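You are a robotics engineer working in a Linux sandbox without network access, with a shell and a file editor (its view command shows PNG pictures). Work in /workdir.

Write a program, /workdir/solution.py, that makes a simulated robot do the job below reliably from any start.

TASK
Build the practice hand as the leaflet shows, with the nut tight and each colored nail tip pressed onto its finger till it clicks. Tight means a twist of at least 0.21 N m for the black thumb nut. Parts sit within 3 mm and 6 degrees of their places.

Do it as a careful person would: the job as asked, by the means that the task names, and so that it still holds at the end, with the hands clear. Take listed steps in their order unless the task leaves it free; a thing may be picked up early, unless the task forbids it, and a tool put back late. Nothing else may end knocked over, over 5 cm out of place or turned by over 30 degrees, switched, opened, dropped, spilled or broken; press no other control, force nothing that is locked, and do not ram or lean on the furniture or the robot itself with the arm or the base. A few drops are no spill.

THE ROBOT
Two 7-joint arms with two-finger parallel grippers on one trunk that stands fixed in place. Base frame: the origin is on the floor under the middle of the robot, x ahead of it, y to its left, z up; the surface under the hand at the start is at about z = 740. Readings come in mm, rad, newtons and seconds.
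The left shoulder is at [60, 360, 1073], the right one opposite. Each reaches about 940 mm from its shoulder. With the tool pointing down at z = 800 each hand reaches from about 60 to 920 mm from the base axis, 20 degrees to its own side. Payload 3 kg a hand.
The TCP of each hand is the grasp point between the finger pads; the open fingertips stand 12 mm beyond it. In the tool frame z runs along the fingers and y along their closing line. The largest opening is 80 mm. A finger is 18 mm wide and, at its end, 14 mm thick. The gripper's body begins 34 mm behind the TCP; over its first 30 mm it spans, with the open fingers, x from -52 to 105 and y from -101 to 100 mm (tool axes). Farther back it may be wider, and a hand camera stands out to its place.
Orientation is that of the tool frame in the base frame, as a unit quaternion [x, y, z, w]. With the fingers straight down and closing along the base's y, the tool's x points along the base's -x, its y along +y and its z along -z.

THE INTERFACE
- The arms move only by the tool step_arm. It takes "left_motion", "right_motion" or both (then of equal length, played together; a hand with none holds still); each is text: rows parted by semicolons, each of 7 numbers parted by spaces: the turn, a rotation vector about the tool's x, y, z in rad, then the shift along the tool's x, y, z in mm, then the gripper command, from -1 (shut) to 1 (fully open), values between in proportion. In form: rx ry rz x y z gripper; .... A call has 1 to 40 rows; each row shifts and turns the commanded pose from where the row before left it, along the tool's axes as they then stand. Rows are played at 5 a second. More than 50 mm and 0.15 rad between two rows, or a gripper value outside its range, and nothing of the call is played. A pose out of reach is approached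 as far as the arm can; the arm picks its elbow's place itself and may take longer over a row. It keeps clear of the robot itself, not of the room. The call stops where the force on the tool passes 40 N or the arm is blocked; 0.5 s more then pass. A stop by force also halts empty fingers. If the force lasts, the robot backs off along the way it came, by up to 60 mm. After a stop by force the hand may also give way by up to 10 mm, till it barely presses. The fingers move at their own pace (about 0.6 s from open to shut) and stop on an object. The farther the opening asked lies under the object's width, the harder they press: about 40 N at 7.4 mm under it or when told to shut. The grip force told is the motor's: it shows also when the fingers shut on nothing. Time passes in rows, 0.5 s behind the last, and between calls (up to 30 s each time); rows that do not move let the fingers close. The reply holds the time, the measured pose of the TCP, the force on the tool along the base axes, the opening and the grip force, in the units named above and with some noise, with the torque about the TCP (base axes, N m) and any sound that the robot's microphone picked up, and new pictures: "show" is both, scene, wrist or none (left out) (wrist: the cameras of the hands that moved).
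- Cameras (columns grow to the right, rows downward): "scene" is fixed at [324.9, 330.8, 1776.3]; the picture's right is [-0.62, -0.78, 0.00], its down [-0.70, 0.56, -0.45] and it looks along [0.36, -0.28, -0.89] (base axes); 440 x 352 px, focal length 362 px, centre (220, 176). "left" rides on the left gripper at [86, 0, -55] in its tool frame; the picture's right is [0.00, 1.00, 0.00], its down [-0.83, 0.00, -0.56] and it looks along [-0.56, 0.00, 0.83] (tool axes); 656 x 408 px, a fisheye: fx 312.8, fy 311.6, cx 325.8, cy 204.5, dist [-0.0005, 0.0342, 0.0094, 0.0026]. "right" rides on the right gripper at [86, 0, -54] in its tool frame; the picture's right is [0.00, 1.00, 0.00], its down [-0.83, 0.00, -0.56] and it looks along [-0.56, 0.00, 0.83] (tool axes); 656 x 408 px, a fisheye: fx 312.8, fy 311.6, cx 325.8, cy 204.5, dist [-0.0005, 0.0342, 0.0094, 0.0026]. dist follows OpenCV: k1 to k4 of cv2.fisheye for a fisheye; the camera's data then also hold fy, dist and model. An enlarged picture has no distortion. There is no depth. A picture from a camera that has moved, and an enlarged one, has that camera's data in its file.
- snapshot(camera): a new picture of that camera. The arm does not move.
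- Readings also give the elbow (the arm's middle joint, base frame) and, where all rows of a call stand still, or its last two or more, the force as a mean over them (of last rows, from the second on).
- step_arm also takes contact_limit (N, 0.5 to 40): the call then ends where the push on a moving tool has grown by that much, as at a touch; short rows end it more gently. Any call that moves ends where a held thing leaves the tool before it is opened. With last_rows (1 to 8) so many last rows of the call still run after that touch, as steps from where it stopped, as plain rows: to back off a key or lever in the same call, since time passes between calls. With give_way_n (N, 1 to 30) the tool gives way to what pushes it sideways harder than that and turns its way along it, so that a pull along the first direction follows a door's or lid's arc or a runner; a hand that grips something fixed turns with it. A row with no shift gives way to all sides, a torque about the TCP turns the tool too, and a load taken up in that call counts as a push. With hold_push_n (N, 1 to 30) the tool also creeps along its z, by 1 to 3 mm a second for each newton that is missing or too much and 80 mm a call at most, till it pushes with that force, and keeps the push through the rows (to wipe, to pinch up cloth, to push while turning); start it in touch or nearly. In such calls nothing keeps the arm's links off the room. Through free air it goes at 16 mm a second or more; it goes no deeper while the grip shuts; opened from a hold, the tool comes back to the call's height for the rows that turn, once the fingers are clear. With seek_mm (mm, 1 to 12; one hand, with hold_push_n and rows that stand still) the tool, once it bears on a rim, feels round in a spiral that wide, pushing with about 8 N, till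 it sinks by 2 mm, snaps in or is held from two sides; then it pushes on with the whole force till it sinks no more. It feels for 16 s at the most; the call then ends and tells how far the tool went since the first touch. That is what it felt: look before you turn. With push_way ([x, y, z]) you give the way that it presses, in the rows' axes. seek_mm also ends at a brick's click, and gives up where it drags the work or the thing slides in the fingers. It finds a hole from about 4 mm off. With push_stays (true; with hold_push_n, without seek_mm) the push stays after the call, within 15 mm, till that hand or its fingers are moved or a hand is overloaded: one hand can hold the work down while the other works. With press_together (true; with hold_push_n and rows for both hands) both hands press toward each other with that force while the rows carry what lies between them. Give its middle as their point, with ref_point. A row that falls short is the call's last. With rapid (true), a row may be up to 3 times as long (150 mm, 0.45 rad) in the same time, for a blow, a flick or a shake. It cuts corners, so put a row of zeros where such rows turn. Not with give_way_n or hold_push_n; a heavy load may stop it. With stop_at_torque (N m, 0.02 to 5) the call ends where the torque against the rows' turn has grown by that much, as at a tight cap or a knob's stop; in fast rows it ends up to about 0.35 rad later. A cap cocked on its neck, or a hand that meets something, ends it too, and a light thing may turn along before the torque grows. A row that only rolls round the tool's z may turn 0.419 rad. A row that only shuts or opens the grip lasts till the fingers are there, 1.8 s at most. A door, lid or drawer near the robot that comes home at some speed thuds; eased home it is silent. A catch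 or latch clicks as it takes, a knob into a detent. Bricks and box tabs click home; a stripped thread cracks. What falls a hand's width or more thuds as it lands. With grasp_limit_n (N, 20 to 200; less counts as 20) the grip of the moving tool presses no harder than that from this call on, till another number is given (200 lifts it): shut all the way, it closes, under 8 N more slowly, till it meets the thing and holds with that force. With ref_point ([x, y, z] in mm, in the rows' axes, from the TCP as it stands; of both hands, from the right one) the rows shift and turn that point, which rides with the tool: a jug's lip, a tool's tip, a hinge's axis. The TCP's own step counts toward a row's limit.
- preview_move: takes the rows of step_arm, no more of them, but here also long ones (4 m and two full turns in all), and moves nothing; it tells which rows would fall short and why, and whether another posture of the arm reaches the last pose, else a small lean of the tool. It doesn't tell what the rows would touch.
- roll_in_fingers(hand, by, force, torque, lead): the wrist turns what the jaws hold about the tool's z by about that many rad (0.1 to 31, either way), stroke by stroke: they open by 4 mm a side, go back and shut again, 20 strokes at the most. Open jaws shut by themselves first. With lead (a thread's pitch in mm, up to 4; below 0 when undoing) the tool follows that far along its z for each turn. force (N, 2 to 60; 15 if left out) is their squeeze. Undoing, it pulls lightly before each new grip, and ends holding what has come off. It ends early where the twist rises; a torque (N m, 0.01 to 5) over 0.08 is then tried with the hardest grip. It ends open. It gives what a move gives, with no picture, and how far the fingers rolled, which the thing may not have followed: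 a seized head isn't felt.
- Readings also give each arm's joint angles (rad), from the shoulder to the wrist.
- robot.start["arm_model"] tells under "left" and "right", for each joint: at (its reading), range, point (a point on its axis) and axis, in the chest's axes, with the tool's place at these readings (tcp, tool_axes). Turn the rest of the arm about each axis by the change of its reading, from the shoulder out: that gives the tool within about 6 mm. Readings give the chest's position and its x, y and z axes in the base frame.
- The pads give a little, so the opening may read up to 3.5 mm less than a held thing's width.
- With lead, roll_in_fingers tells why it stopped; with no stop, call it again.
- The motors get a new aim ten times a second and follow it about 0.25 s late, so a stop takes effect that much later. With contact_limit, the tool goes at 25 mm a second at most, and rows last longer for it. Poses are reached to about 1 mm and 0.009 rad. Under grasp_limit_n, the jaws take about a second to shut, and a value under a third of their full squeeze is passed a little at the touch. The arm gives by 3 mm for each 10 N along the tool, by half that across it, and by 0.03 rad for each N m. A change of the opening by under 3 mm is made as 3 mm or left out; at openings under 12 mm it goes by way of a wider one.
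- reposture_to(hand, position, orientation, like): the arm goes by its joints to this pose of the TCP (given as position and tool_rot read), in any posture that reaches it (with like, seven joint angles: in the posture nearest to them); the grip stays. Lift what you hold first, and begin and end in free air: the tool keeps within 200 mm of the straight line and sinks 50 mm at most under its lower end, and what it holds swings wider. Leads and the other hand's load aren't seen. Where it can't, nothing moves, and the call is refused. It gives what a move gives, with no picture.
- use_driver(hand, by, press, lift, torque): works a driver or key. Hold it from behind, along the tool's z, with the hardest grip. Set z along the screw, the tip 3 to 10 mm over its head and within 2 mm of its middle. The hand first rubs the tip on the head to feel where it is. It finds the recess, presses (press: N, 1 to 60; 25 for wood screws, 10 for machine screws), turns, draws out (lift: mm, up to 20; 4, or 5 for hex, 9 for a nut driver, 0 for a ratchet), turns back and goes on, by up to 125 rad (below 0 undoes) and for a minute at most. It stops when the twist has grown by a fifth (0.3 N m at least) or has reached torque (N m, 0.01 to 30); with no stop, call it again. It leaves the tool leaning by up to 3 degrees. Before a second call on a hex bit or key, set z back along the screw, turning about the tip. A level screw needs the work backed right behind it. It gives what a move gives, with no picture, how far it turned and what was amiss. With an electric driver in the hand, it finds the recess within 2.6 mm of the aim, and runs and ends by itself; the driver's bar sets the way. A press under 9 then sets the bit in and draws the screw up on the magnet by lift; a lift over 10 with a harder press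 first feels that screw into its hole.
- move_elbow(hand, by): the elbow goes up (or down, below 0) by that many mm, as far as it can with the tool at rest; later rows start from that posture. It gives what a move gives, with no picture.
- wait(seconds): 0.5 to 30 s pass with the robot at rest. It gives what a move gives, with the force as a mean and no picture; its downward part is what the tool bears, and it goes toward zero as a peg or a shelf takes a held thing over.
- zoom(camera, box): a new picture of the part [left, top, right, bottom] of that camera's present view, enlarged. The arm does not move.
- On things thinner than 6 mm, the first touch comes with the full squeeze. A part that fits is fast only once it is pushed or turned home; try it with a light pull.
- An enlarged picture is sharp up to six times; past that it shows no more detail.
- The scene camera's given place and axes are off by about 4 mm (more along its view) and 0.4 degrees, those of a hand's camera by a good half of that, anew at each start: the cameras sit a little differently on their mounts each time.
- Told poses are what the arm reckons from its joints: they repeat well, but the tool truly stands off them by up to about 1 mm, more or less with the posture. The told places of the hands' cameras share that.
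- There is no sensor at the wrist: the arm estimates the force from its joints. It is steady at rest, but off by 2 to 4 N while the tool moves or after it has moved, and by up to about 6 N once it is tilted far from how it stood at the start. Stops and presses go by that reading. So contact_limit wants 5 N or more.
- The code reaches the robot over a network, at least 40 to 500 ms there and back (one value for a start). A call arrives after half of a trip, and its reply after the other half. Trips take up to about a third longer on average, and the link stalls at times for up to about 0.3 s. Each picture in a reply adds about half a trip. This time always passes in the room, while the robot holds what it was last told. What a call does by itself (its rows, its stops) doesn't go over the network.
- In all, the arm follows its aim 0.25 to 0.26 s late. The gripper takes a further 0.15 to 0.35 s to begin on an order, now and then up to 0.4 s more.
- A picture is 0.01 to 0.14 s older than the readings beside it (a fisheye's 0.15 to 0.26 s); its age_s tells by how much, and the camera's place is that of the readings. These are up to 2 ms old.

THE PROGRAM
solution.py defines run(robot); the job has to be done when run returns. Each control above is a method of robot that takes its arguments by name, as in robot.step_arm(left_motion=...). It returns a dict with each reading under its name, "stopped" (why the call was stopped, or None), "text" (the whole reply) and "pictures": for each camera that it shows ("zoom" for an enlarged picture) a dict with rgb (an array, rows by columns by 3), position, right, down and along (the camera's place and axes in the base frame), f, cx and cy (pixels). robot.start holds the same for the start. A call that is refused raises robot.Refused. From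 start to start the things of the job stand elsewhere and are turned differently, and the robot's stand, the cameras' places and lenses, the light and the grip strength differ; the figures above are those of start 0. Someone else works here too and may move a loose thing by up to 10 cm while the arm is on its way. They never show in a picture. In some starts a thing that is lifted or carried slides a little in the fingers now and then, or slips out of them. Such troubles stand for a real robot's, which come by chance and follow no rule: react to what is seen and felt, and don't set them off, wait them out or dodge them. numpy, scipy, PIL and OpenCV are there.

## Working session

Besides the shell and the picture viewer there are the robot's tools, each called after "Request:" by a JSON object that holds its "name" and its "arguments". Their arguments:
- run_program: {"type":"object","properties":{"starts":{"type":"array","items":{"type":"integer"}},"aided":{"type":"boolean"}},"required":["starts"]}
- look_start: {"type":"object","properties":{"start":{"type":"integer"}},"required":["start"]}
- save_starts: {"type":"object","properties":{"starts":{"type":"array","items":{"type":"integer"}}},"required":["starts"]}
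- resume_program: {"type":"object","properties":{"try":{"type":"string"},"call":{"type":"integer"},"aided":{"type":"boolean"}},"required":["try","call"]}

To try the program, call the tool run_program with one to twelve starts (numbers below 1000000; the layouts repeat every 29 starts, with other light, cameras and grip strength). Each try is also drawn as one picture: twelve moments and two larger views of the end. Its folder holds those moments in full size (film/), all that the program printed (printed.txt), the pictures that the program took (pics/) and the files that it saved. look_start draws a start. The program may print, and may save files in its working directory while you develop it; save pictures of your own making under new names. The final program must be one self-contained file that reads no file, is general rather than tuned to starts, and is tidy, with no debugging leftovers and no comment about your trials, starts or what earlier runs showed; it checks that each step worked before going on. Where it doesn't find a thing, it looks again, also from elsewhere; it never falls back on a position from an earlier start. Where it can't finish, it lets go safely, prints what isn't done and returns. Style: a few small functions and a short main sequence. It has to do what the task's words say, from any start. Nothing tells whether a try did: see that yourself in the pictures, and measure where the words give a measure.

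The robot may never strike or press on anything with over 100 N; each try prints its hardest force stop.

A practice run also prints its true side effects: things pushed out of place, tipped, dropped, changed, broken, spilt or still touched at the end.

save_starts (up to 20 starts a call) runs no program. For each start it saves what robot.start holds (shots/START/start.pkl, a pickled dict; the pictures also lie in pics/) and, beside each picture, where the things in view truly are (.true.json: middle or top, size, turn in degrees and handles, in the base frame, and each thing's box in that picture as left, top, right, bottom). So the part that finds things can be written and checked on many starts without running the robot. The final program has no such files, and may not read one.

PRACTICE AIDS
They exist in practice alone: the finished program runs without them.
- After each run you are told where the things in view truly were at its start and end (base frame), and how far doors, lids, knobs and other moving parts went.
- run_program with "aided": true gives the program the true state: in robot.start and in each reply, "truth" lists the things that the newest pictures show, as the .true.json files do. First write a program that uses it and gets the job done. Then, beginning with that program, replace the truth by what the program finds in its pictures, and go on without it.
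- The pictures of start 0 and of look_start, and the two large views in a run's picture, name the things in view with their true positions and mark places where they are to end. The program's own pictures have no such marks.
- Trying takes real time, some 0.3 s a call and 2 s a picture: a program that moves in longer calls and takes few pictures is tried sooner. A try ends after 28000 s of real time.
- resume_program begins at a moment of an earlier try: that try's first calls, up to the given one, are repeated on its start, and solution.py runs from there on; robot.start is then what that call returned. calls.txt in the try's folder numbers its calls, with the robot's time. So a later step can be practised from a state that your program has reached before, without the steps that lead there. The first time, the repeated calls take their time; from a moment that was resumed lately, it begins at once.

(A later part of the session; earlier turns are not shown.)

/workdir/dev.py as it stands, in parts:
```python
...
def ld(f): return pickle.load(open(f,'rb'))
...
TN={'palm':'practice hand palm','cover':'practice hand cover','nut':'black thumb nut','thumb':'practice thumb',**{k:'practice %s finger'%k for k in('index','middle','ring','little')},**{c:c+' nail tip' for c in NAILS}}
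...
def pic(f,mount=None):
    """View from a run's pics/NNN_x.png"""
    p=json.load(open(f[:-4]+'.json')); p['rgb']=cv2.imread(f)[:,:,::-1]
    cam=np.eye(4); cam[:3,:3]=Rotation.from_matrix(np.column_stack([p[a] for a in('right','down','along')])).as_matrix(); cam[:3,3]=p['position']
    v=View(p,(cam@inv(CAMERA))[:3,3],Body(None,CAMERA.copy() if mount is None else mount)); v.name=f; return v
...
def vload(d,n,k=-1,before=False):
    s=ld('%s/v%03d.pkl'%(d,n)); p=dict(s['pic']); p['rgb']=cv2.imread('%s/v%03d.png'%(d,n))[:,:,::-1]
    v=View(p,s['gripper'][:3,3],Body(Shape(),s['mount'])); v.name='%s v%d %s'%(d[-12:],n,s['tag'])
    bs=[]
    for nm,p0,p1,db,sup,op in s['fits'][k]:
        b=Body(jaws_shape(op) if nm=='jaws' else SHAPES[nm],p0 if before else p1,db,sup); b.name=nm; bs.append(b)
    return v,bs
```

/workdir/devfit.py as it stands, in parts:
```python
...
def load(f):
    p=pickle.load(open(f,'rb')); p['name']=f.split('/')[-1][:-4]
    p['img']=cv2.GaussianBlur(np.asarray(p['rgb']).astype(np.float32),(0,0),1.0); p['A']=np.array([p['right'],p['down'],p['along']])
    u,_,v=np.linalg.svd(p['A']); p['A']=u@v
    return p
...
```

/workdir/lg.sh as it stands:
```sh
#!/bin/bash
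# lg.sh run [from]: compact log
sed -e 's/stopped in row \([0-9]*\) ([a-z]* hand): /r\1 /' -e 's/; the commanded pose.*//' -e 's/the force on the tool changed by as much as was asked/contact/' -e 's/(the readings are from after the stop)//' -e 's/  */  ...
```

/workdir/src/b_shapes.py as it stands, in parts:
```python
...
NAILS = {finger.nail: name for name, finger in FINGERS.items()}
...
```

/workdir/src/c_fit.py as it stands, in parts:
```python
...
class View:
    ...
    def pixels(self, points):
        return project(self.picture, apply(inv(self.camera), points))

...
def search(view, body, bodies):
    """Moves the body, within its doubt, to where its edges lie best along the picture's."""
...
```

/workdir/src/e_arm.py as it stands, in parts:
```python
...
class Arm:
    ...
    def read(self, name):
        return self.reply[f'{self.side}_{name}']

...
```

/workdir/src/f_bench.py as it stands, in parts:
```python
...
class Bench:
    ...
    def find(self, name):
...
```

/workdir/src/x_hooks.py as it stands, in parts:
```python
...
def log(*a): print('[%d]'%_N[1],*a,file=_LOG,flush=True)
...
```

View /workdir/runs/031_start35/film.png

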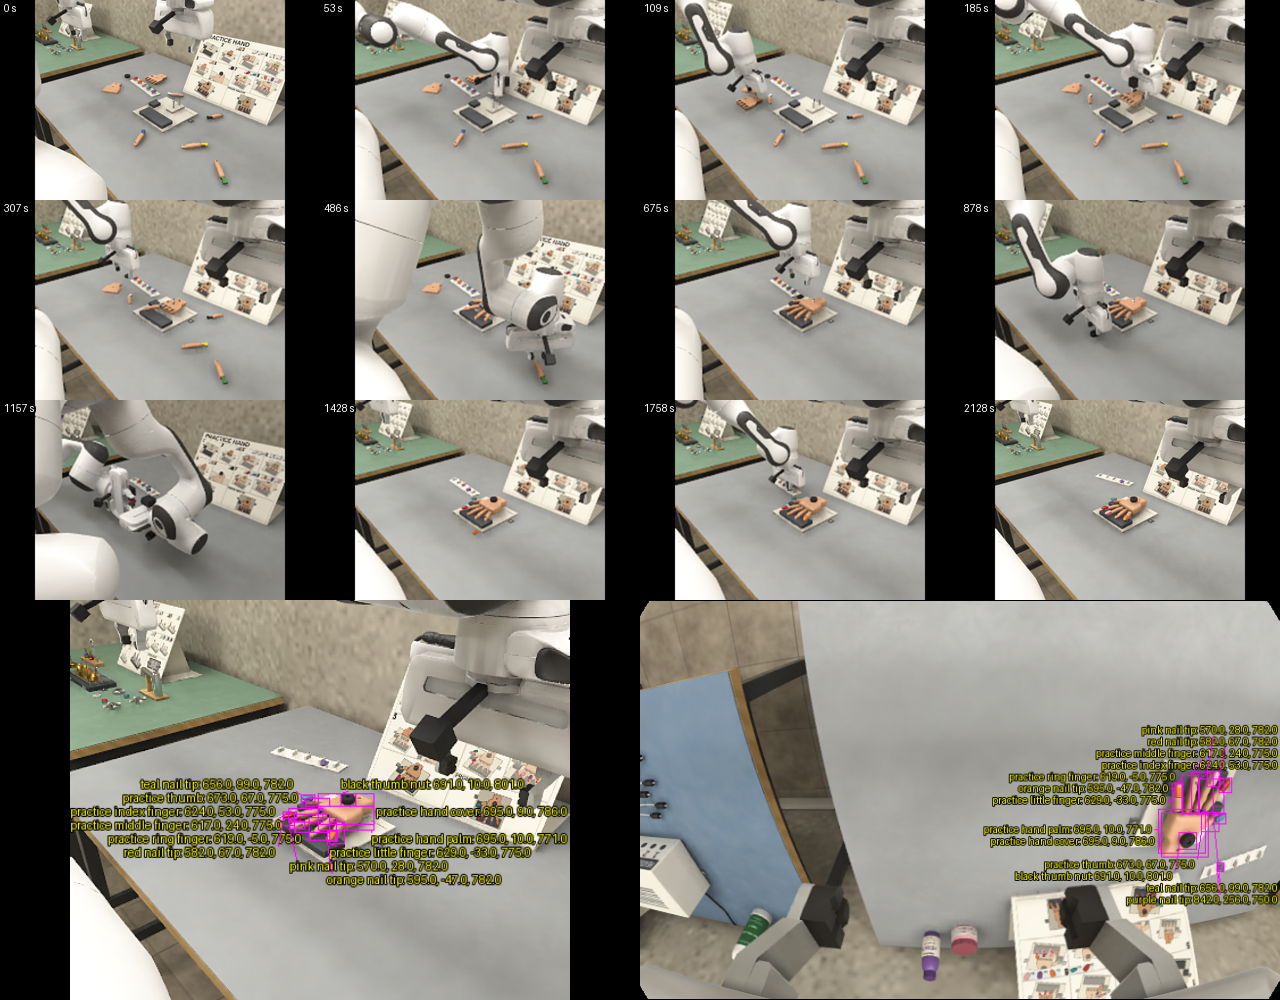

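```bash
cd /workdir; ls runs/031_start35/pics | grep "left.png" | tr '\n' ' '; grep -n "snapshot" runs/031_start35/calls.txt | head -70 | tr '\n' ';' | cut -c1-2500
```

```text
000_left.png 003_left.png 021_left.png 040_left.png 046_left.png 064_left.png 080_left.png 082_left.png 156_left.png 256_left.png 269_left.png 271_left.png 298_left.png 311_left.png 313_left.png 323_left.png 325_left.png 335_left.png 337_left.png 346_left.png 348_left.png 358_left.png 360_left.png 424_left.png 437_left.png 439_left.png 500_left.png 502_left.png 527_left.png 539_left.png 541_left.png 566_left.png 673_left.png 676_left.png 680_left.png 684_left.png 686_left.png 695_left.png 697_left.png 706_left.png 708_left.png 717_left.png 719_left.png 729_left.png 731_left.png 740_left.png 742_left.png 751_left.png 753_left.png 762_left.png 764_left.png 773_left.png 776_left.png 785_left.png 787_left.png 796_left.png 798_left.png 807_left.png 809_left.png 818_left.png 820_left.png 830_left.png 832_left.png 841_left.png 843_left.png 852_left.png 854_left.png 863_left.png 865_left.png 874_left.png 876_left.png 886_left.png 3:3 4.4 s snapshot;4:4 5.1 s snapshot;15:15 43.2 s snapshot;30:30 74.7 s snapshot;34:34 81.7 s snapshot;48:48 110.6 s snapshot;60:60 145.4 s snapshot;62:62 147.6 s snapshot;88:88 216.6 s snapshot;98:98 242.7 s snapshot;100:100 244.9 s snapshot;124:124 307.2 s snapshot;147:147 363.3 s snapshot;169:169 418.8 s snapshot;193:193 478.7 s snapshot;215:215 531.9 s snapshot;227:227 565.0 s snapshot;229:229 567.2 s snapshot;254:254 632.7 s snapshot;266:266 660.3 s snapshot;268:268 662.5 s snapshot;277:277 690.0 s snapshot;279:279 692.2 s snapshot;288:288 713.6 s snapshot;290:290 715.8 s snapshot;299:299 738.5 s snapshot;301:301 740.7 s snapshot;310:310 766.4 s snapshot;312:312 768.5 s snapshot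;341:341 852.7 s snapshot;343:343 854.9 s snapshot;371:371 1098.0 s snapshot;383:383 1126.1 s snapshot;385:385 1128.3 s snapshot;414:414 1200.4 s snapshot;416:416 1202.6 s snapshot;444:444 1273.3 s snapshot;446:446 1275.5 s snapshot;470:470 1323.9 s snapshot;482:482 1346.4 s snapshot;484:484 1348.5 s snapshot;508:508 1398.2 s snapshot;521:521 1431.6 s snapshot;523:523 1433.7 s snapshot;534:534 1466.6 s snapshot;536:536 1468.8 s snapshot;566:566 1545.6 s snapshot;568:568 1547.8 s snapshot;583:583 1586.5 s snapshot;585:585 1588.6 s snapshot;612:612 1656.7 s snapshot;615:615 1661.3 s snapshot;619:619 1669.8 s snapshot;620:620 1670.5 s snapshot;622:622 1681.5 s snapshot;624:624 1683.7 s snapshot;633:633 1703.2 s snapshot;635:635 1705.4 s snapshot;644:644 1725.4 s snapshot;646:646 1727.7 s snapshot;655:655 1744.2 s snapshot;657:657 1746.4 s snapshot;666:666 1766.1 s snapshot;668:668 1768.2 s snapshot;677:677 1787.7 s snapshot;679:679 1789.9 s snapshot;688:688 1806.6 s snapshot;690:690 1808.9 s snapshot;699:699 1828.7 s snapshot;701:701 1830.9 s snapshot;
```

```bash
cd /workdir; python3 - <<'E'
import cv2,numpy as np
n=[311,335,358,424,527,539,566,673]
ims=[]
for k in n:
    im=cv2.imread('runs/031_start35/pics/%03d_left.png'%k); cv2.putText(im,str(k),(5,20),0,.7,(0,255,255),2); ims.append(im)
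cv2.imwrite('v/m.png',np.vstack([np.hstack(ims[i:i+2]) for i in range(0,8,2)]))
E
```

```text
(no output)
```

View /workdir/v/m.png

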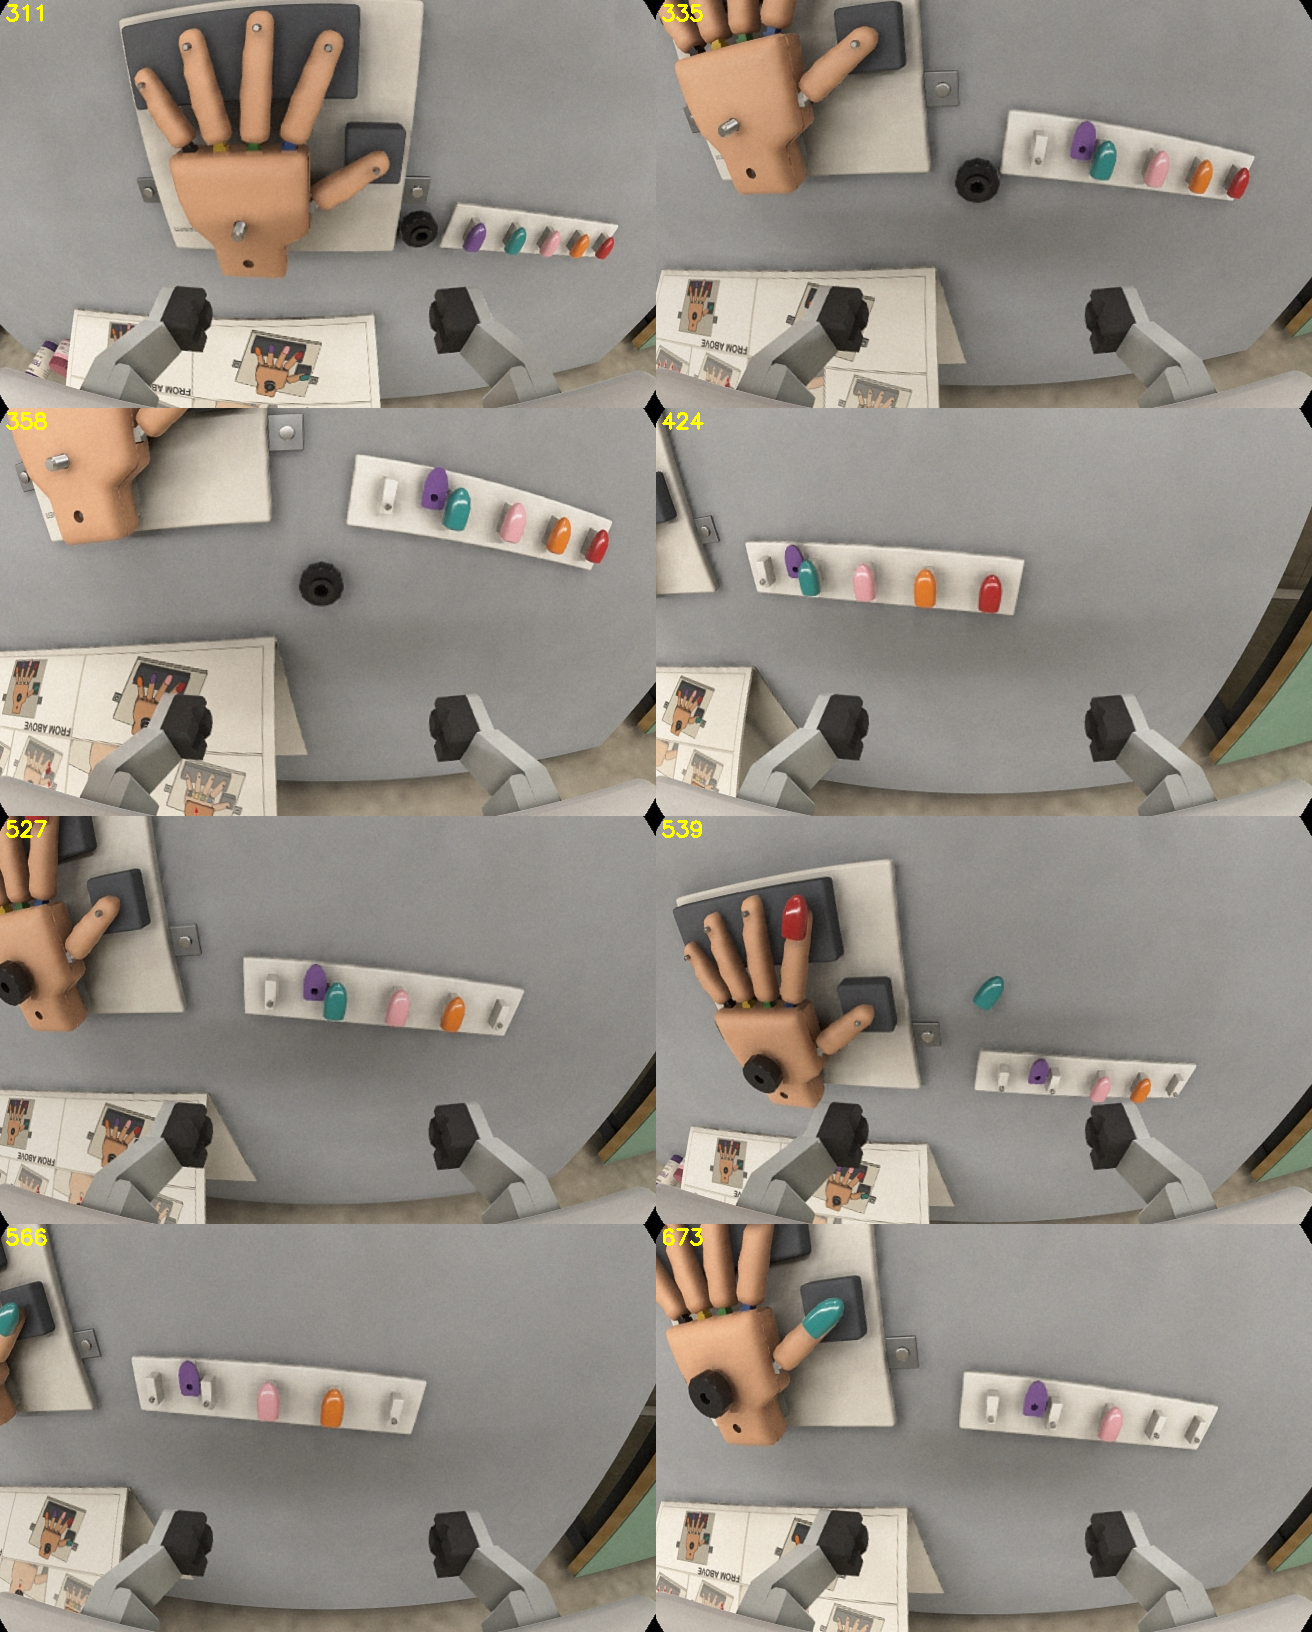

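```bash
cd /workdir; cat > st1.py <<'E'
import re,glob,sys
for f in sorted(glob.glob('runs/0[2-9][0-9]_start*/log.txt')):
    if int(f[5:8])<int(sys.argv[1]): continue
    L=open(f).read().split('\n'); inj=-99
    for i,l in enumerate(L):
        if 'INJECT' in l: inj=i
        if 'LOST' in l and 'slipped' in l and i-inj>4:
            name=l.split()[2]
            m=re.search(r'(\[[-\d., ]+\]) F.*row (\d+)',L[i-1]) 
            t=next((x for x in L[i:i+200] if 'TRUTH '+name in x),'')
            print(f[5:-8],name,m.group(1) if m else '',m.group(2) if m else '',t[t.find('tilt'):])
E
python3 st1.py 24
```

```text
026_start1 index [611.8, -60.5, 796.2] 35 tilt 180 true [559.0, -64.0, 749.0] 16.0 [740.0, 758.0]
026_start12 index [542.2, -52.8, 794.6] 27 tilt 49 true [539.0, -75.0, 748.0] -163.0 [733.0, 763.0]
026_start13 orange [595.5, 262.4, 795.4] 19 tilt 0 true [658.0, 257.0, 744.0] 22.0 [740.0, 747.0]
026_start14 index [412.3, -10.9, 796.9] 26 tilt 0 true [405.0, -38.0, 749.0] -141.0 [740.0, 758.0]
026_start16 thumb [539.8, -170.7, 794.6] 9 tilt 0 true [566.0, -196.0, 749.0] -176.0 [740.0, 758.0]
026_start16 ring [528.3, -176.1, 794.2] 18 tilt 0 true [551.0, -203.0, 749.0] 164.0 [740.0, 758.0]
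026_start16 cover [730.2, -37.4, 818.4] 3 tilt 0 true [743.0, 39.0, 756.0] -140.0 [750.0, 763.0]
026_start16 teal [672.5, 129.6, 802.9] 13 tilt 0 true [709.0, 161.0, 744.0] -119.0 [740.0, 747.0]
026_start17 middle [446.3, -79.2, 794.9] 40 tilt 178 true [488.0, -122.0, 749.0] 22.0 [739.0, 759.0]
026_start17 middle [473.5, -174.8, 781.0] 9 tilt 58 true [465.0, -156.0, 749.0] -143.0 [737.0, 761.0]
026_start17 purple [561.8, 181.5, 795.8] 14 tilt 180 true [585.0, 200.0, 744.0] 100.0 [740.0, 747.0]
026_start17 pink [653.5, 204.9, 793.5] 9 tilt 180 true [674.0, 207.0, 744.0] 105.0 [740.0, 747.0]
026_start17 pink [470.0, -44.6, 757.4] 1 
028_start1 palm [483.9, 126.5, 770.0] 4 tilt 0 true [502.0, 95.0, 749.0] 30.0 [740.0, 758.0]
028_start1 middle [709.1, -407.5, 796.1] 14 tilt 0 true [755.0, -413.0, 749.0] 65.0 [740.0, 758.0]
028_start1 middle [541.1, -151.7, 792.2] 31 tilt 0 true [552.0, -206.0, 749.0] -157.0 [740.0, 758.0]
028_start1 orange [574.2, -5.6, 810.3] 25 tilt 180 true [589.0, 47.0, 744.0] 0.0 [740.0, 747.0]
028_start13 middle [689.6, -229.9, 795.0] 3 tilt 0 true [737.0, -237.0, 749.0] -89.0 [740.0, 758.0]
028_start13 pink [530.1, 188.0, 803.8] 23 tilt 180 true [545.0, 185.0, 744.0] 81.0 [740.0, 747.0]
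028_start15 thumb [709.0, -239.9, 770.0] 6 tilt 41 true [686.0, -220.0, 749.0] 59.0 [733.0, 764.0]
028_start16 ring [759.3, -262.2, 794.6] 7 tilt 90 true [756.0, -283.0, 749.0] 179.0 [740.0, 759.0]
028_start16 ring [697.4, -261.8, 793.9] 5 tilt 0 true [679.0, -269.0, 749.0] 87.0 [740.0, 758.0]
028_start16 ring [510.8, -167.8, 794.6] 21 tilt 0 true [529.0, -196.0, 749.0] 174.0 [740.0, 758.0]
028_start16 pink [625.8, 110.2, 799.4] 14 tilt 0 true [651.0, 113.0, 744.0] -93.0 [740.0, 747.0]
028_start16 pink [654.0, 114.1, 761.4] 3 tilt 0 true [650.0, 113.0, 744.0] -94.0 [740.0, 747.0]
028_start16 pink [659.2, 111.4, 760.3] 1 tilt 0 true [646.0, 113.0, 744.0] -94.0 [740.0, 747.0]
028_start17 little [449.1, -91.5, 794.6] 5 tilt 0 true [450.0, -79.0, 749.0] 116.0 [740.0, 758.0]
028_start17 red [642.0, 313.2, 794.0] 12 tilt 0 true [655.0, 316.0, 744.0] -96.0 [740.0, 747.0]
028_start18 red [751.4, 389.0, 797.2] 8 tilt 180 true [817.0, 407.0, 744.0] -78.0 [740.0, 747.0]
028_start7 ring [540.9, -344.1, 793.4] 15 tilt 0 true [567.0, -385.0, 749.0] -156.0 [740.0, 758.0]
030_start12 nut [773.5, 40.4, 824.1] 5 tilt 180 true [792.0, 52.0, 758.0] -5.0 [750.0, 766.0]
030_start14 nut [781.7, 157.7, 796.5] 5 tilt 0 true [804.0, 156.0, 748.0] 178.0 [740.0, 756.0]
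030_start14 little [606.2, -183.0, 795.9] 19 tilt 0 true [621.0, -182.0, 749.0] 120.0 [740.0, 758.0]
030_start14 ring [542.0, -210.1, 796.9] 11 tilt 0 true [558.0, -268.0, 749.0] -178.0 [740.0, 758.0]
030_start14 cover [434.0, 343.5, 796.2] 5 tilt 0 true [432.0, 385.0, 746.0] 120.0 [740.0, 753.0]
030_start6 teal [657.4, 97.8, 797.8] 21 tilt 0 true [659.0, 100.0, 782.0] -148.0 [779.0, 786.0]
030_start6 teal [657.9, 97.5, 816.5] 3 tilt 0 true [657.0, 99.0, 782.0] -146.0 [779.0, 786.0]
030_start7 palm [660.0, 134.2, 797.1] 4 tilt 0 true [652.0, 133.0, 749.0] -88.0 [740.0, 758.0]
030_start7 index [465.9, -72.9, 772.1] 11 tilt 0 true [471.0, -73.0, 749.0] -119.0 [740.0, 758.0]
030_start7 little [658.8, -206.2, 794.3] 11 tilt 0 true [670.0, -238.0, 749.0] -78.0 [740.0, 758.0]
030_start7 orange [542.7, -134.4, 804.5] 13 tilt 180 true [529.0, -150.0, 744.0] -179.0 [740.0, 747.0]
030_start7 pink [572.0, -70.4, 818.0] 35 tilt 0 true [522.0, -137.0, 744.0] -71.0 [740.0, 747.0]
030_start9 index [474.9, -61.7, 794.8] 40 tilt 0 true [446.0, -66.0, 749.0] -110.0 [740.0, 758.0]
030_start9 cover [563.9, 77.7, 767.7] 3 tilt 9 true [554.0, 44.0, 753.0] -58.0 [738.0, 769.0]
031_start29 thumb [617.9, -222.3, 795.0] 9 tilt 0 true [654.0, -242.0, 749.0] -90.0 [740.0, 758.0]
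031_start29 ring [618.8, -64.2, 793.7] 14 tilt 0 true [616.0, -65.0, 749.0] 90.0 [740.0, 758.0]
031_start31 nut [705.5, 402.7, 795.2] 13 tilt 90 true [714.0, 445.0, 756.0] -20.0 [734.0, 778.0]
031_start31 nut [496.7, -13.9, 796.7] 20 tilt 180 true [514.0, 75.0, 748.0] 5.0 [740.0, 756.0]
031_start31 pink [700.6, 266.6, 793.3] 8 tilt 0 true [728.0, 279.0, 744.0] -100.0 [740.0, 747.0]
031_start35 orange [574.9, -38.3, 817.4] 39 tilt 180 true [540.0, -53.0, 744.0] -72.0 [740.0, 747.0]
031_start35 orange [469.0, -44.3, 793.5] 5 tilt 0 true [455.0, -54.0, 744.0] 61.0 [740.0, 747.0]
031_start38 index [563.2, -476.5, 793.9] 7 tilt 0 true [595.0, -478.0, 749.0] -94.0 [740.0, 758.0]
031_start38 ring [435.9, -120.9, 795.0] 4 tilt 0 true [425.0, -142.0, 749.0] -140.0 [740.0, 758.0]
031_start38 middle [599.6, -313.3, 794.2] 6 tilt 0 true [602.0, -300.0, 749.0] 47.0 [740.0, 758.0]
031_start38 pink [457.6, -54.0, 812.4] 34 tilt 0 true [386.0, -169.0, 744.0] 158.0 [740.0, 747.0]
031_start39 middle [482.7, -221.1, 793.8] 16 tilt 58 true [475.0, -208.0, 749.0] 69.0 [737.0, 762.0]
031_start39 red [533.6, 18.2, 797.6] 29 tilt 0 true [531.0, 17.0, 782.0] -107.0 [779.0, 786.0]
031_start40 teal [607.8, -7.1, 811.7] 3 tilt 180 true [767.0, 46.0, 744.0] -36.0 [740.0, 747.0]
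031_start40 teal [606.3, -6.2, 800.8] 8 tilt 180 true [767.0, 46.0, 744.0] -36.0 [740.0, 747.0]
```

```bash
cd /workdir; python3 - <<'E'
import json,glob
for s in range(0,20):
    for f in glob.glob('shots/%d/pics/*scene.true.json'%s):
        t=json.load(open(f))
        T=t if isinstance(t,list) else t.get('things',t)
        if s==0: print([x['name'] for x in T]); print([x for x in T if 'nail' in x['name'] or 'rack' in x['name']][:7])
E
```

```text
['practice hand palm', 'practice hand cover', 'practice thumb', 'practice index finger', 'practice middle finger', 'practice ring finger', 'practice little finger', 'black thumb nut', 'teal nail tip', 'red nail tip', 'pink nail tip', 'purple nail tip', 'orange nail tip', 'leaflet']
[{'name': 'teal nail tip', 'centre': [768.0, 325.0, 762.0], 'size': [16.0, 27.0, 7.0], 'yaw': -90.0, 'tilt': 0, 'foot_top_z': [758.0, 765.0], 'box': [123, 225, 131, 234]}, {'name': 'red nail tip', 'centre': [768.0, 460.0, 762.0], 'size': [16.0, 27.0, 7.0], 'yaw': -90.0, 'tilt': 0, 'foot_top_z': [758.0, 765.0], 'box': [82, 253, 91, 263]}, {'name': 'pink nail tip', 'centre': [768.0, 370.0, 762.0], 'size': [16.0, 27.0, 7.0], 'yaw': -90.0, 'tilt': 0, 'foot_top_z': [758.0, 765.0], 'box': [110, 234, 118, 243]}, {'name': 'purple nail tip', 'centre': [768.0, 280.0, 762.0], 'size': [16.0, 27.0, 7.0], 'yaw': -90.0, 'tilt': 0, 'foot_top_z': [758.0, 765.0], 'box': [137, 216, 144, 225]}, {'name': 'orange nail tip', 'centre': [768.0, 415.0, 762.0], 'size': [16.0, 27.0, 7.0], 'yaw': -90.0, 'tilt': 0, 'foot_top_z': [758.0, 765.0], 'box': [96, 243, 105, 253]}]
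```

```bash
cd /workdir; ./lg.sh 031_start38 | grep -v best | sed -n '/^\[35[4-9]\]\|^\[36[0-9]\]\|^\[55[89]\]\|^\[56[0-9]\]\|^\[57[0-3]\]/p' | cut -c1-200; grep -A14 "^\[358\]\|^\[359\]" runs/031_start38/texts.txt | cut -c1-250 | head -50
```

```text
[354] fit v90 cover moved [ 0.22 -0.55 -0.3 0. 0. -0.02] at [534.51 48.23 746.41 -8.42 1.42 21.81] sup 0.93
[356] left cl9 t 903.6 [564.6, 62.0, 763.2] F [-0.9, 0.9, 1.5] w 73.8 STOP None {}
[357] fit v91 cover moved [-0.02 0.4 -0.62 0. 0. -0.04] at [534.34 48.49 745.74 -8.42 1.42 21.77] sup 0.73
[357] TRUTH cover mine-true [ 0.03 0.92 -0.03] yaw -0.2 tilt 8 true [538.0, 50.0, 752.0] -68.0 [738.0, 767.0]
[357] correct [-0.03 0.48 -1.3 ]
[358] left cl7 t 905.8 [564.2, 62.7, 762.5] F [1.3, 1.4, 0.1] w 73.8 STOP None {}
[359] left {} t 907.4 [566.2, 62.4, 768.7] F [-0.1, 1.0, 0.8] w 0.0 STOP r1 the force on the tool passed its limit at 40 N 
[361] LOST cover the jaws did not get it
[368] fit v93 cover moved [-0.16 -0.73 0.3 0.3 0.22 0.09] at [533.77 35.29 747.86 -9.77 -0.02 -1.67] sup 0.92
[368] gap -2.4 [0.3 0.22 0.09]
[368] EXAMINE cover [533.6 36.23 748.04 -10.07 -0.24 -1.74] sup 0.87 0.92 []
[368] TRUTH cover mine-true [0.59 1.25 0.47] yaw 0.3 tilt 10 true [537.0, 36.0, 754.0] -92.0 [740.0, 768.0]
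[560] fit v140 orange moved [-0.53 0.43 1.09 0. 0. 0.16] at [ 483.48 -114.18 740.64 -0. 0. 28.2 ] sup 1.00
[562] left cl9 t 1635.6 [480.9, -115.7, 756.2] F [-1.0, 0.7, 0.3] w 22.3 STOP None {}
[563] fit v141 orange moved [ 0.18 0.01 -0.41 0. 0. -0.02] at [ 483.63 -114.08 740.23 -0. 0. 28.18] sup 0.93
[563] TRUTH orange mine-true [-1.08 -0.14 0.06] yaw 0.2 tilt 0 true [479.0, -117.0, 744.0] -62.0 [740.0, 747.0]
[564] left {} t 1638.1 [481.1, -116.4, 759.9] F [0.6, 1.2, 0.5] w 0.0 STOP r1 the force on the tool passed its limit at 40 N 
[566] LOST orange the jaws did not get it
[572] socket 1.00
[358] step_arm {'left_motion': '-0.00514 0.00278 -0.00044 -0.01664 0.67168 1.21800 0.85129;0', 'contact_limit': '7'} 
 time_s: 905.8
left_position: [564.2, 62.7, 762.5]
left_tool_rot: [-0.088, 0.993, -0.071, 0.02]
left_force: [1.3, 1.4, 0.1]
left_moment: [-0.22, -0.07, -0.27]
left_width: 73.8
left_finger_force: 0.0
left_joint angles: [0.272, 0.642, 0.227, 2.124, -0.126, 0.283, 0.742]
left_elbow: [298.9, 274.2, 1278.0]
right_position: [459.1, -420.0, 1090.3]
right_tool_rot: [0.001, 1.0, -0.001, -0.002]
right_force: [-1.2, -1.9, 0.3]
right_moment: [0.1, -0.16, 0.17]
right_width: 79.7
--
[359] step_arm {'left_motion': '0.00000 0.00000 0.00000 0.00000 0.00000 0.00000 -1.00000'} 
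 time_s: 907.4
left_position: [566.2, 62.4, 768.7]
left_tool_rot: [-0.087, 0.993, -0.072, 0.021]
left_force: [-0.1, 1.0, 0.8]
left_mean force: [0.79, 2.11, 4.17]
left_moment: [-0.01, -0.04, -0.04]
left_width: 0.0
left_finger_force: 33.6
left_joint angles: [0.262, 0.63, 0.236, 2.126, -0.12, 0.291, 0.735]
left_elbow: [296.8, 276.1, 1280.9]
right_position: [459.0, -419.9, 1090.3]
right_tool_rot: [0.001, 1.0, -0.001, -0.002]
right_force: [-0.9, -1.3, 0.8]
right_mean force: [-1.23, -1.87, 0.34]
```

```bash
cd /workdir; cat dev.py vv.py t21.py; python3 - <<'E'
import pickle
L=pickle.load(open('layouts.pkl','rb'))
print(type(L), list(L)[:3] if isinstance(L,dict) else len(L))
E
```

```text
import glob,pickle,json,time,sys,os
for f in sorted(glob.glob('/workdir/src/[a-w]_*.py')): exec(compile(open(f).read(),f,'exec'))
np.set_printoptions(precision=2,suppress=True,linewidth=200)
def log(*a): pass
def truth(*a): pass
def ld(f): return pickle.load(open(f,'rb'))
def mk(f,mount=None):
    p=ld(f); v=View(p,p['pose'][:3,3] if 'pose' in p else p['tcp'],mount or Body(None,CAMERA.copy())); v.name=f; return v
def draw(v,bodies,marks=False):
    im=np.ascontiguousarray(np.asarray(v.picture['rgb'])[:,:,::-1]).copy()
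    for b in bodies:
        if not (b.shape.lines or b.shape.solids): continue
        for u in v.pixels(apply(b.pose,edges(v,b,bodies)[0])): cv2.circle(im,(int(u[0]*16),int(u[1]*16)),14,(0,255,0) if any(b.doubt) else (255,255,0),-1,cv2.LINE_AA,4)
    im=im[::-1,::-1].copy(); cv2.putText(im,getattr(v,'name','')[-30:]+' '+' '.join('%.2f'%b.support for b in bodies if any(b.doubt)),(3,14),0,.55,(0,255,255),1); return im
def show(ims,cols=3,f='v/m.png',s=1):
    H=max(i.shape[0] for i in ims);W=max(i.shape[1] for i in ims)
    M=np.zeros((H*((len(ims)+cols-1)//cols),W*cols,3),np.uint8)
    for k,i in enumerate(ims): M[k//cols*H:k//cols*H+i.shape[0],k%cols*W:k%cols*W+i.shape[1]]=i
    cv2.imwrite(f,cv2.resize(M,None,fx=s,fy=s,interpolation=cv2.INTER_AREA))
TN={'palm':'practice hand palm','cover':'practice hand cover','nut':'black thumb nut','thumb':'practice thumb',**{k:'practice %s finger'%k for k in('index','middle','ring','little')},**{c:c+' nail tip' for c in NAILS}}
def true_pose(T,n):
    t=T[TN[n]]; c=t['centre']; yaw=t['yaw']+90; s=SHAPES[n]; V=np.vstack(s.solids+s.blocks); m=(V.min(0)+V.max(0))/2
    return frame(c[0],c[1],758 if n in NAILS else 740,rz=yaw)@frame(-m[0],-m[1])
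def jawmount(d,s):
    v=mk(d+'/jawz_%s.pkl'%s); b=Body(jaws_shape(v.picture['width']),v.gripper.copy(),(3,3,3,.01,.01,.01)); locate(v,[b]); return Body(None,inv(b.pose)@v.gripper@CAMERA)
def pic(f,mount=None):
    """View from a run's pics/NNN_x.png"""
    p=json.load(open(f[:-4]+'.json')); p['rgb']=cv2.imread(f)[:,:,::-1]
    cam=np.eye(4); cam[:3,:3]=Rotation.from_matrix(np.column_stack([p[a] for a in('right','down','along')])).as_matrix(); cam[:3,3]=p['position']
    v=View(p,(cam@inv(CAMERA))[:3,3],Body(None,CAMERA.copy() if mount is None else mount)); v.name=f; return v
def bench_from(f,start=5):
    s=ld(f)
    class R: pass
    R.start=ld('shots/%d/start.pkl'%start)
    b=Bench(R); b.table=s['table']; b.placed={k:Body(SHAPES[k],p) for k,p in s['placed'].items()}; b.guesses=s['guesses']; b.clutter=s['clutter']
    for a,(m,o,h) in zip(b.arms,s['arms']): a.mount.pose=m; a.opening=o; a.held=h and Body(SHAPES[h[0]],h[1])
    return b
def vload(d,n,k=-1,before=False):
    s=ld('%s/v%03d.pkl'%(d,n)); p=dict(s['pic']); p['rgb']=cv2.imread('%s/v%03d.png'%(d,n))[:,:,::-1]
    v=View(p,s['gripper'][:3,3],Body(Shape(),s['mount'])); v.name='%s v%d %s'%(d[-12:],n,s['tag'])
    bs=[]
    for nm,p0,p1,db,sup,op in s['fits'][k]:
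        b=Body(jaws_shape(op) if nm=='jaws' else SHAPES[nm],p0 if before else p1,db,sup); b.name=nm; bs.append(b)
    return v,bs
from dev import *
d='runs/'+sys.argv[1]; ns=[int(a) for a in sys.argv[2:] if a.isdigit()]
ims=[]
for n in ns:
    v,bs=vload(d,n); ims.append(draw(v,[] if 'raw' in sys.argv else bs))
show(ims,min(3,len(ns)) if len(ns)!=4 else 2,s=1 if len(ns)<3 or len(ns)==4 else .75)
from dev import *
body=lathe(0, (15, 4), (15.8, 5), (15.8, 15), (15, 16)); col=lathe(0,(9,0),(9,4)); top=[circle(0, 4.35, 16), circle(0, 15, 16)]
var={'a':Shape(lines=top+[circle(0,5.25,0),circle(0,9,0)],solids=[body,col]),
 'b':Shape(lines=top+[circle(0,5.25,0),circle(0,9,0),circle(0,9,3.9)],solids=[body],blocks=[col]),
 'c':Shape(lines=top+[circle(0,5.25,0),circle(0,9,0),circle(0,9,3.9),circle(0,15,4)],solids=[body],blocks=[col])}
C=[('030_start12',62,(787,36,758),'down'),('030_start12',65,(787,36,758),'down'),('030_start12',68,(792,52,758),'down'),('030_start12',71,(792,52,758),'down'),
('030_start0',96,(743,240,756),'rim'),('030_start9',89,(703,61,756),'rim'),('030_start9',92,(703,61,756),'rim'),('030_start10',80,(639,105,748),'up'),('028_start17',60,(819,414,748),'up'),('028_start0',63,(627,461.4,748),'up'),('028_start6',66,(747.7,438,748),'up')]
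k=sys.argv[1]; s=SHAPES['nut']=var[k]
for r,n,c,w in C:
    v,bs=vload('runs/'+r,n); hid=[Body(b.shape,raised(b.pose,-3*(b.name!='jaws'))) for b in bs if b.name!='nut']
    sight=np.array(c)-v.camera[:3,3]; c0=c+sight/sight[2]*(748-c[2])+(1.5,-1,0); pose=frame(*c0,rz=10)@frame(z=-8)
    fits=[best_fit(v,s,[st@s.rolled(roll) for st in variants('nut',pose)],(2.5,2.5,2.5,10,6,4),hid) for roll in (0,90,180)]
    fits=[best_fit(v,s,[p.pose],(1,1,2.5,8,3,2),hid) for p in fits]
    print(k,r,n,w,' '.join('%.2f(%3.0f)'%(p.support,np.degrees(np.arccos(p.pose[2,2].clip(-1,1)))) for p in fits),centre(max(fits,key=lambda p:p.support))-c,flush=True)
<class 'dict'> [0, 1, 2]
```

```bash
cd /workdir; cat > t22.py <<'E'
from dev import *
def back(v,u,z,flip=True):
    H,W=v.rgb.shape[:2]
    if flip: u=(W-1-u[0],H-1-u[1])
    from scipy.optimize import least_squares
    return least_squares(lambda p: v.pixels(np.array([[p[0],p[1],z]]))[0]-u,v.gripper[:2,3]).x
v,bs=vload('runs/031_start35',167)
for n,u,z in [('post',(79,72),758),('post',(170,72),758),('post',(170,297),758),('post',(62,297),758),('foot',(74,372),746),('foot',(166,372),746),('pin',(120,92),761.5),('far',(300,42),746),('near',(300,484),746),('nearfoot',(300,529),740)]: print(n,back(v,u,z))
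v=pic('runs/031_start35/pics/424_left.png',v.mount.pose)
for n,u,z in [('c',(746-656,542-408),746),('c',(1024-656,559-408),746),('c',(1014-656,615-408),746),('c',(757-656,592-408),746),('red',(991-656,594-408),762),('orange',(925-656,589-408),762),('pin',(762-656,585-408),761)]: print(n,back(v,u,z,False))
L=ld('layouts.pkl')
for k in range(20):
    T=L[k]; P=np.array([T[TN[c]]['centre'][:2] for c in NAILS]) if isinstance(T,dict) else None
    print(k,P.mean(0),[T[TN[c]]['yaw'] for c in NAILS][:2],np.ptp(P,axis=0))
E
python3 t22.py
```

```text
post [780.07 251.16]
post [780.13 243.64]
post [758.17 242.67]
post [758.09 250.92]
foot [758.47 251.12]
foot [758.54 243.62]
pin [775.25 247.24]
far [793.37 232.97]
near [748.5  232.64]
nearfoot [747.52 232.62]
c [709.44 180.5 ]
c [731.21 399.07]
c [778.8  394.96]
c [756.25 173.6 ]
red [750.55 375.98]
orange [746.72 331.12]
pin [741.38 196.41]Traceback (most recent call last):
  File "/workdir/t22.py", line 13, in <module>
    T=L[k]; P=np.array([T[TN[c]]['centre'][:2] for c in NAILS]) if isinstance(T,dict) else None
                        ~^^^^^^^
KeyError: 'red nail tip'
```

```bash
cd /workdir; cat runs/031_start35/pics/424_left.json; echo; cat simplan.py; python3 - <<'E'
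import json,glob,numpy as np
for s in range(20):
    T={}
    for f in glob.glob('shots/%d/pics/*.true.json'%s):
        for x in json.load(open(f)) if isinstance(json.load(open(f)),list) else json.load(open(f)).get('things'): T[x['name']]=x
    N=[x for k,x in T.items() if 'nail' in k]
    print(s,len(N),np.mean([x['centre'] for x in N],0),N[0]['yaw'])
E
```

```text
{"position": [642.5, 366.5, 944.8], "right": [-0.0054, 1.0, 0.0007], "down": [0.8277, 0.004, 0.5612], "along": [0.5612, 0.0036, -0.8277], "f": 312.8, "cx": 325.8, "cy": 204.5, "fy": 311.6, "dist": [-0.0005, 0.0342, 0.0094, 0.0026], "model": "fisheye", "age_s": 0.157}
from dev import *
L=ld('layouts.pkl')
L[11]['stand']=frame(640,-40,762)
def foot(c):
    g=grid((c[:,0].min()-8,c[:,0].max()+8),(c[:,1].min()-8,c[:,1].max()+8),749,3); return g[KDTree(c[:,:2]).query(g[:,:2])[0]<6]
def setup(l,n=0):
    class R: start=ld('shots/%d/start.pkl'%n)
    b=Bench(R); b.placed={k:Body(SHAPES[k],l[k]) for k in('leaflet','stand')}
    if l.get('holder') is None:
        P=np.array([l[c][:2,3] for c in NAILS]); l['holder']=frame(*P.mean(0),740,rz=heading(l['red'])+90)
    parts={k:Body(SHAPES[k],l[k]) for k in PARTS if k in l}
    def upd(): b.clutter=np.vstack([foot(apply(l['holder'],grid((-112,112),(-24,24),0,4)))]+[foot(outline(p)) for k,p in parts.items() if k not in b.placed and k not in NAILS])
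    return b,parts,upd
def desc(w,part): 
    g=vector(inv(part.pose@w.grip)@w.pose); return '%s tilt%.0f sw%.0f op%.0f r%.0f'%(w.arm.side[0],np.degrees(np.arccos(w.pose[2,2])),g[5],w.opening,w.arm.spare_reach(w.pose))
def sim(l,n=0):
    b,parts,upd=setup(l,n); out=[]; bad=0
    for name in PARTS:
        if name in parts:
            upd(); part=parts[name]; pts=obstacles(b,part); t=time.time()
            w=best_way(b,part,direct_grips(b,name),pts)
            if not w:
                places=bare_places(b,name,part.pose,0,pts)
                w=next((w for w in islice(awkward_ways(b,name,part,pts),12) if good_place(b,name,w.arm,w.grip,places,pts) is not None),None)
                out.append(name+':'+(desc(w,part) if w else 'NONE!!!')+' %.0fs'%(time.time()-t)); bad+=not w
        b.placed[name]=Body(SHAPES[name],seat(b,name))
    return bad,out
if __name__=='__main__':
    for n in map(int,sys.argv[1:]): print(n,' | '.join(sim(L[n],n)[1]),flush=True)
0 5 [768. 370. 762.] -90.0
1 6 [832.         200.33333333 760.16666667] -101.0
2 6 [794.66666667 279.         760.16666667] -92.0
3 6 [671.16666667 381.5        760.16666667] -84.0
4 6 [813.33333333 224.33333333 760.16666667] -101.0
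5 6 [789.5        212.         760.16666667] -89.0
6 6 [741.66666667 278.33333333 760.16666667] -97.0
7 6 [793.33333333 151.33333333 760.16666667] -74.0
8 6 [789.66666667 198.5        760.16666667] -84.0
9 6 [757.5        196.66666667 760.16666667] -99.0
10 6 [801.66666667 149.         760.16666667] -90.0
11 6 [739.33333333 201.         760.16666667] -95.0
12 5 [825.2 245.  762. ] -91.0
13 5 [850.4 315.4 762. ] -104.0
14 6 [741.5        335.33333333 760.16666667] -99.0
15 5 [763.4 214.  762. ] -89.0
16 6 [811.5        202.83333333 760.16666667] -82.0
17 6 [764.33333333 234.         760.16666667] -93.0
18 5 [824. 265. 762.] -77.0
19 6 [763.83333333 205.         760.16666667] -94.0
```

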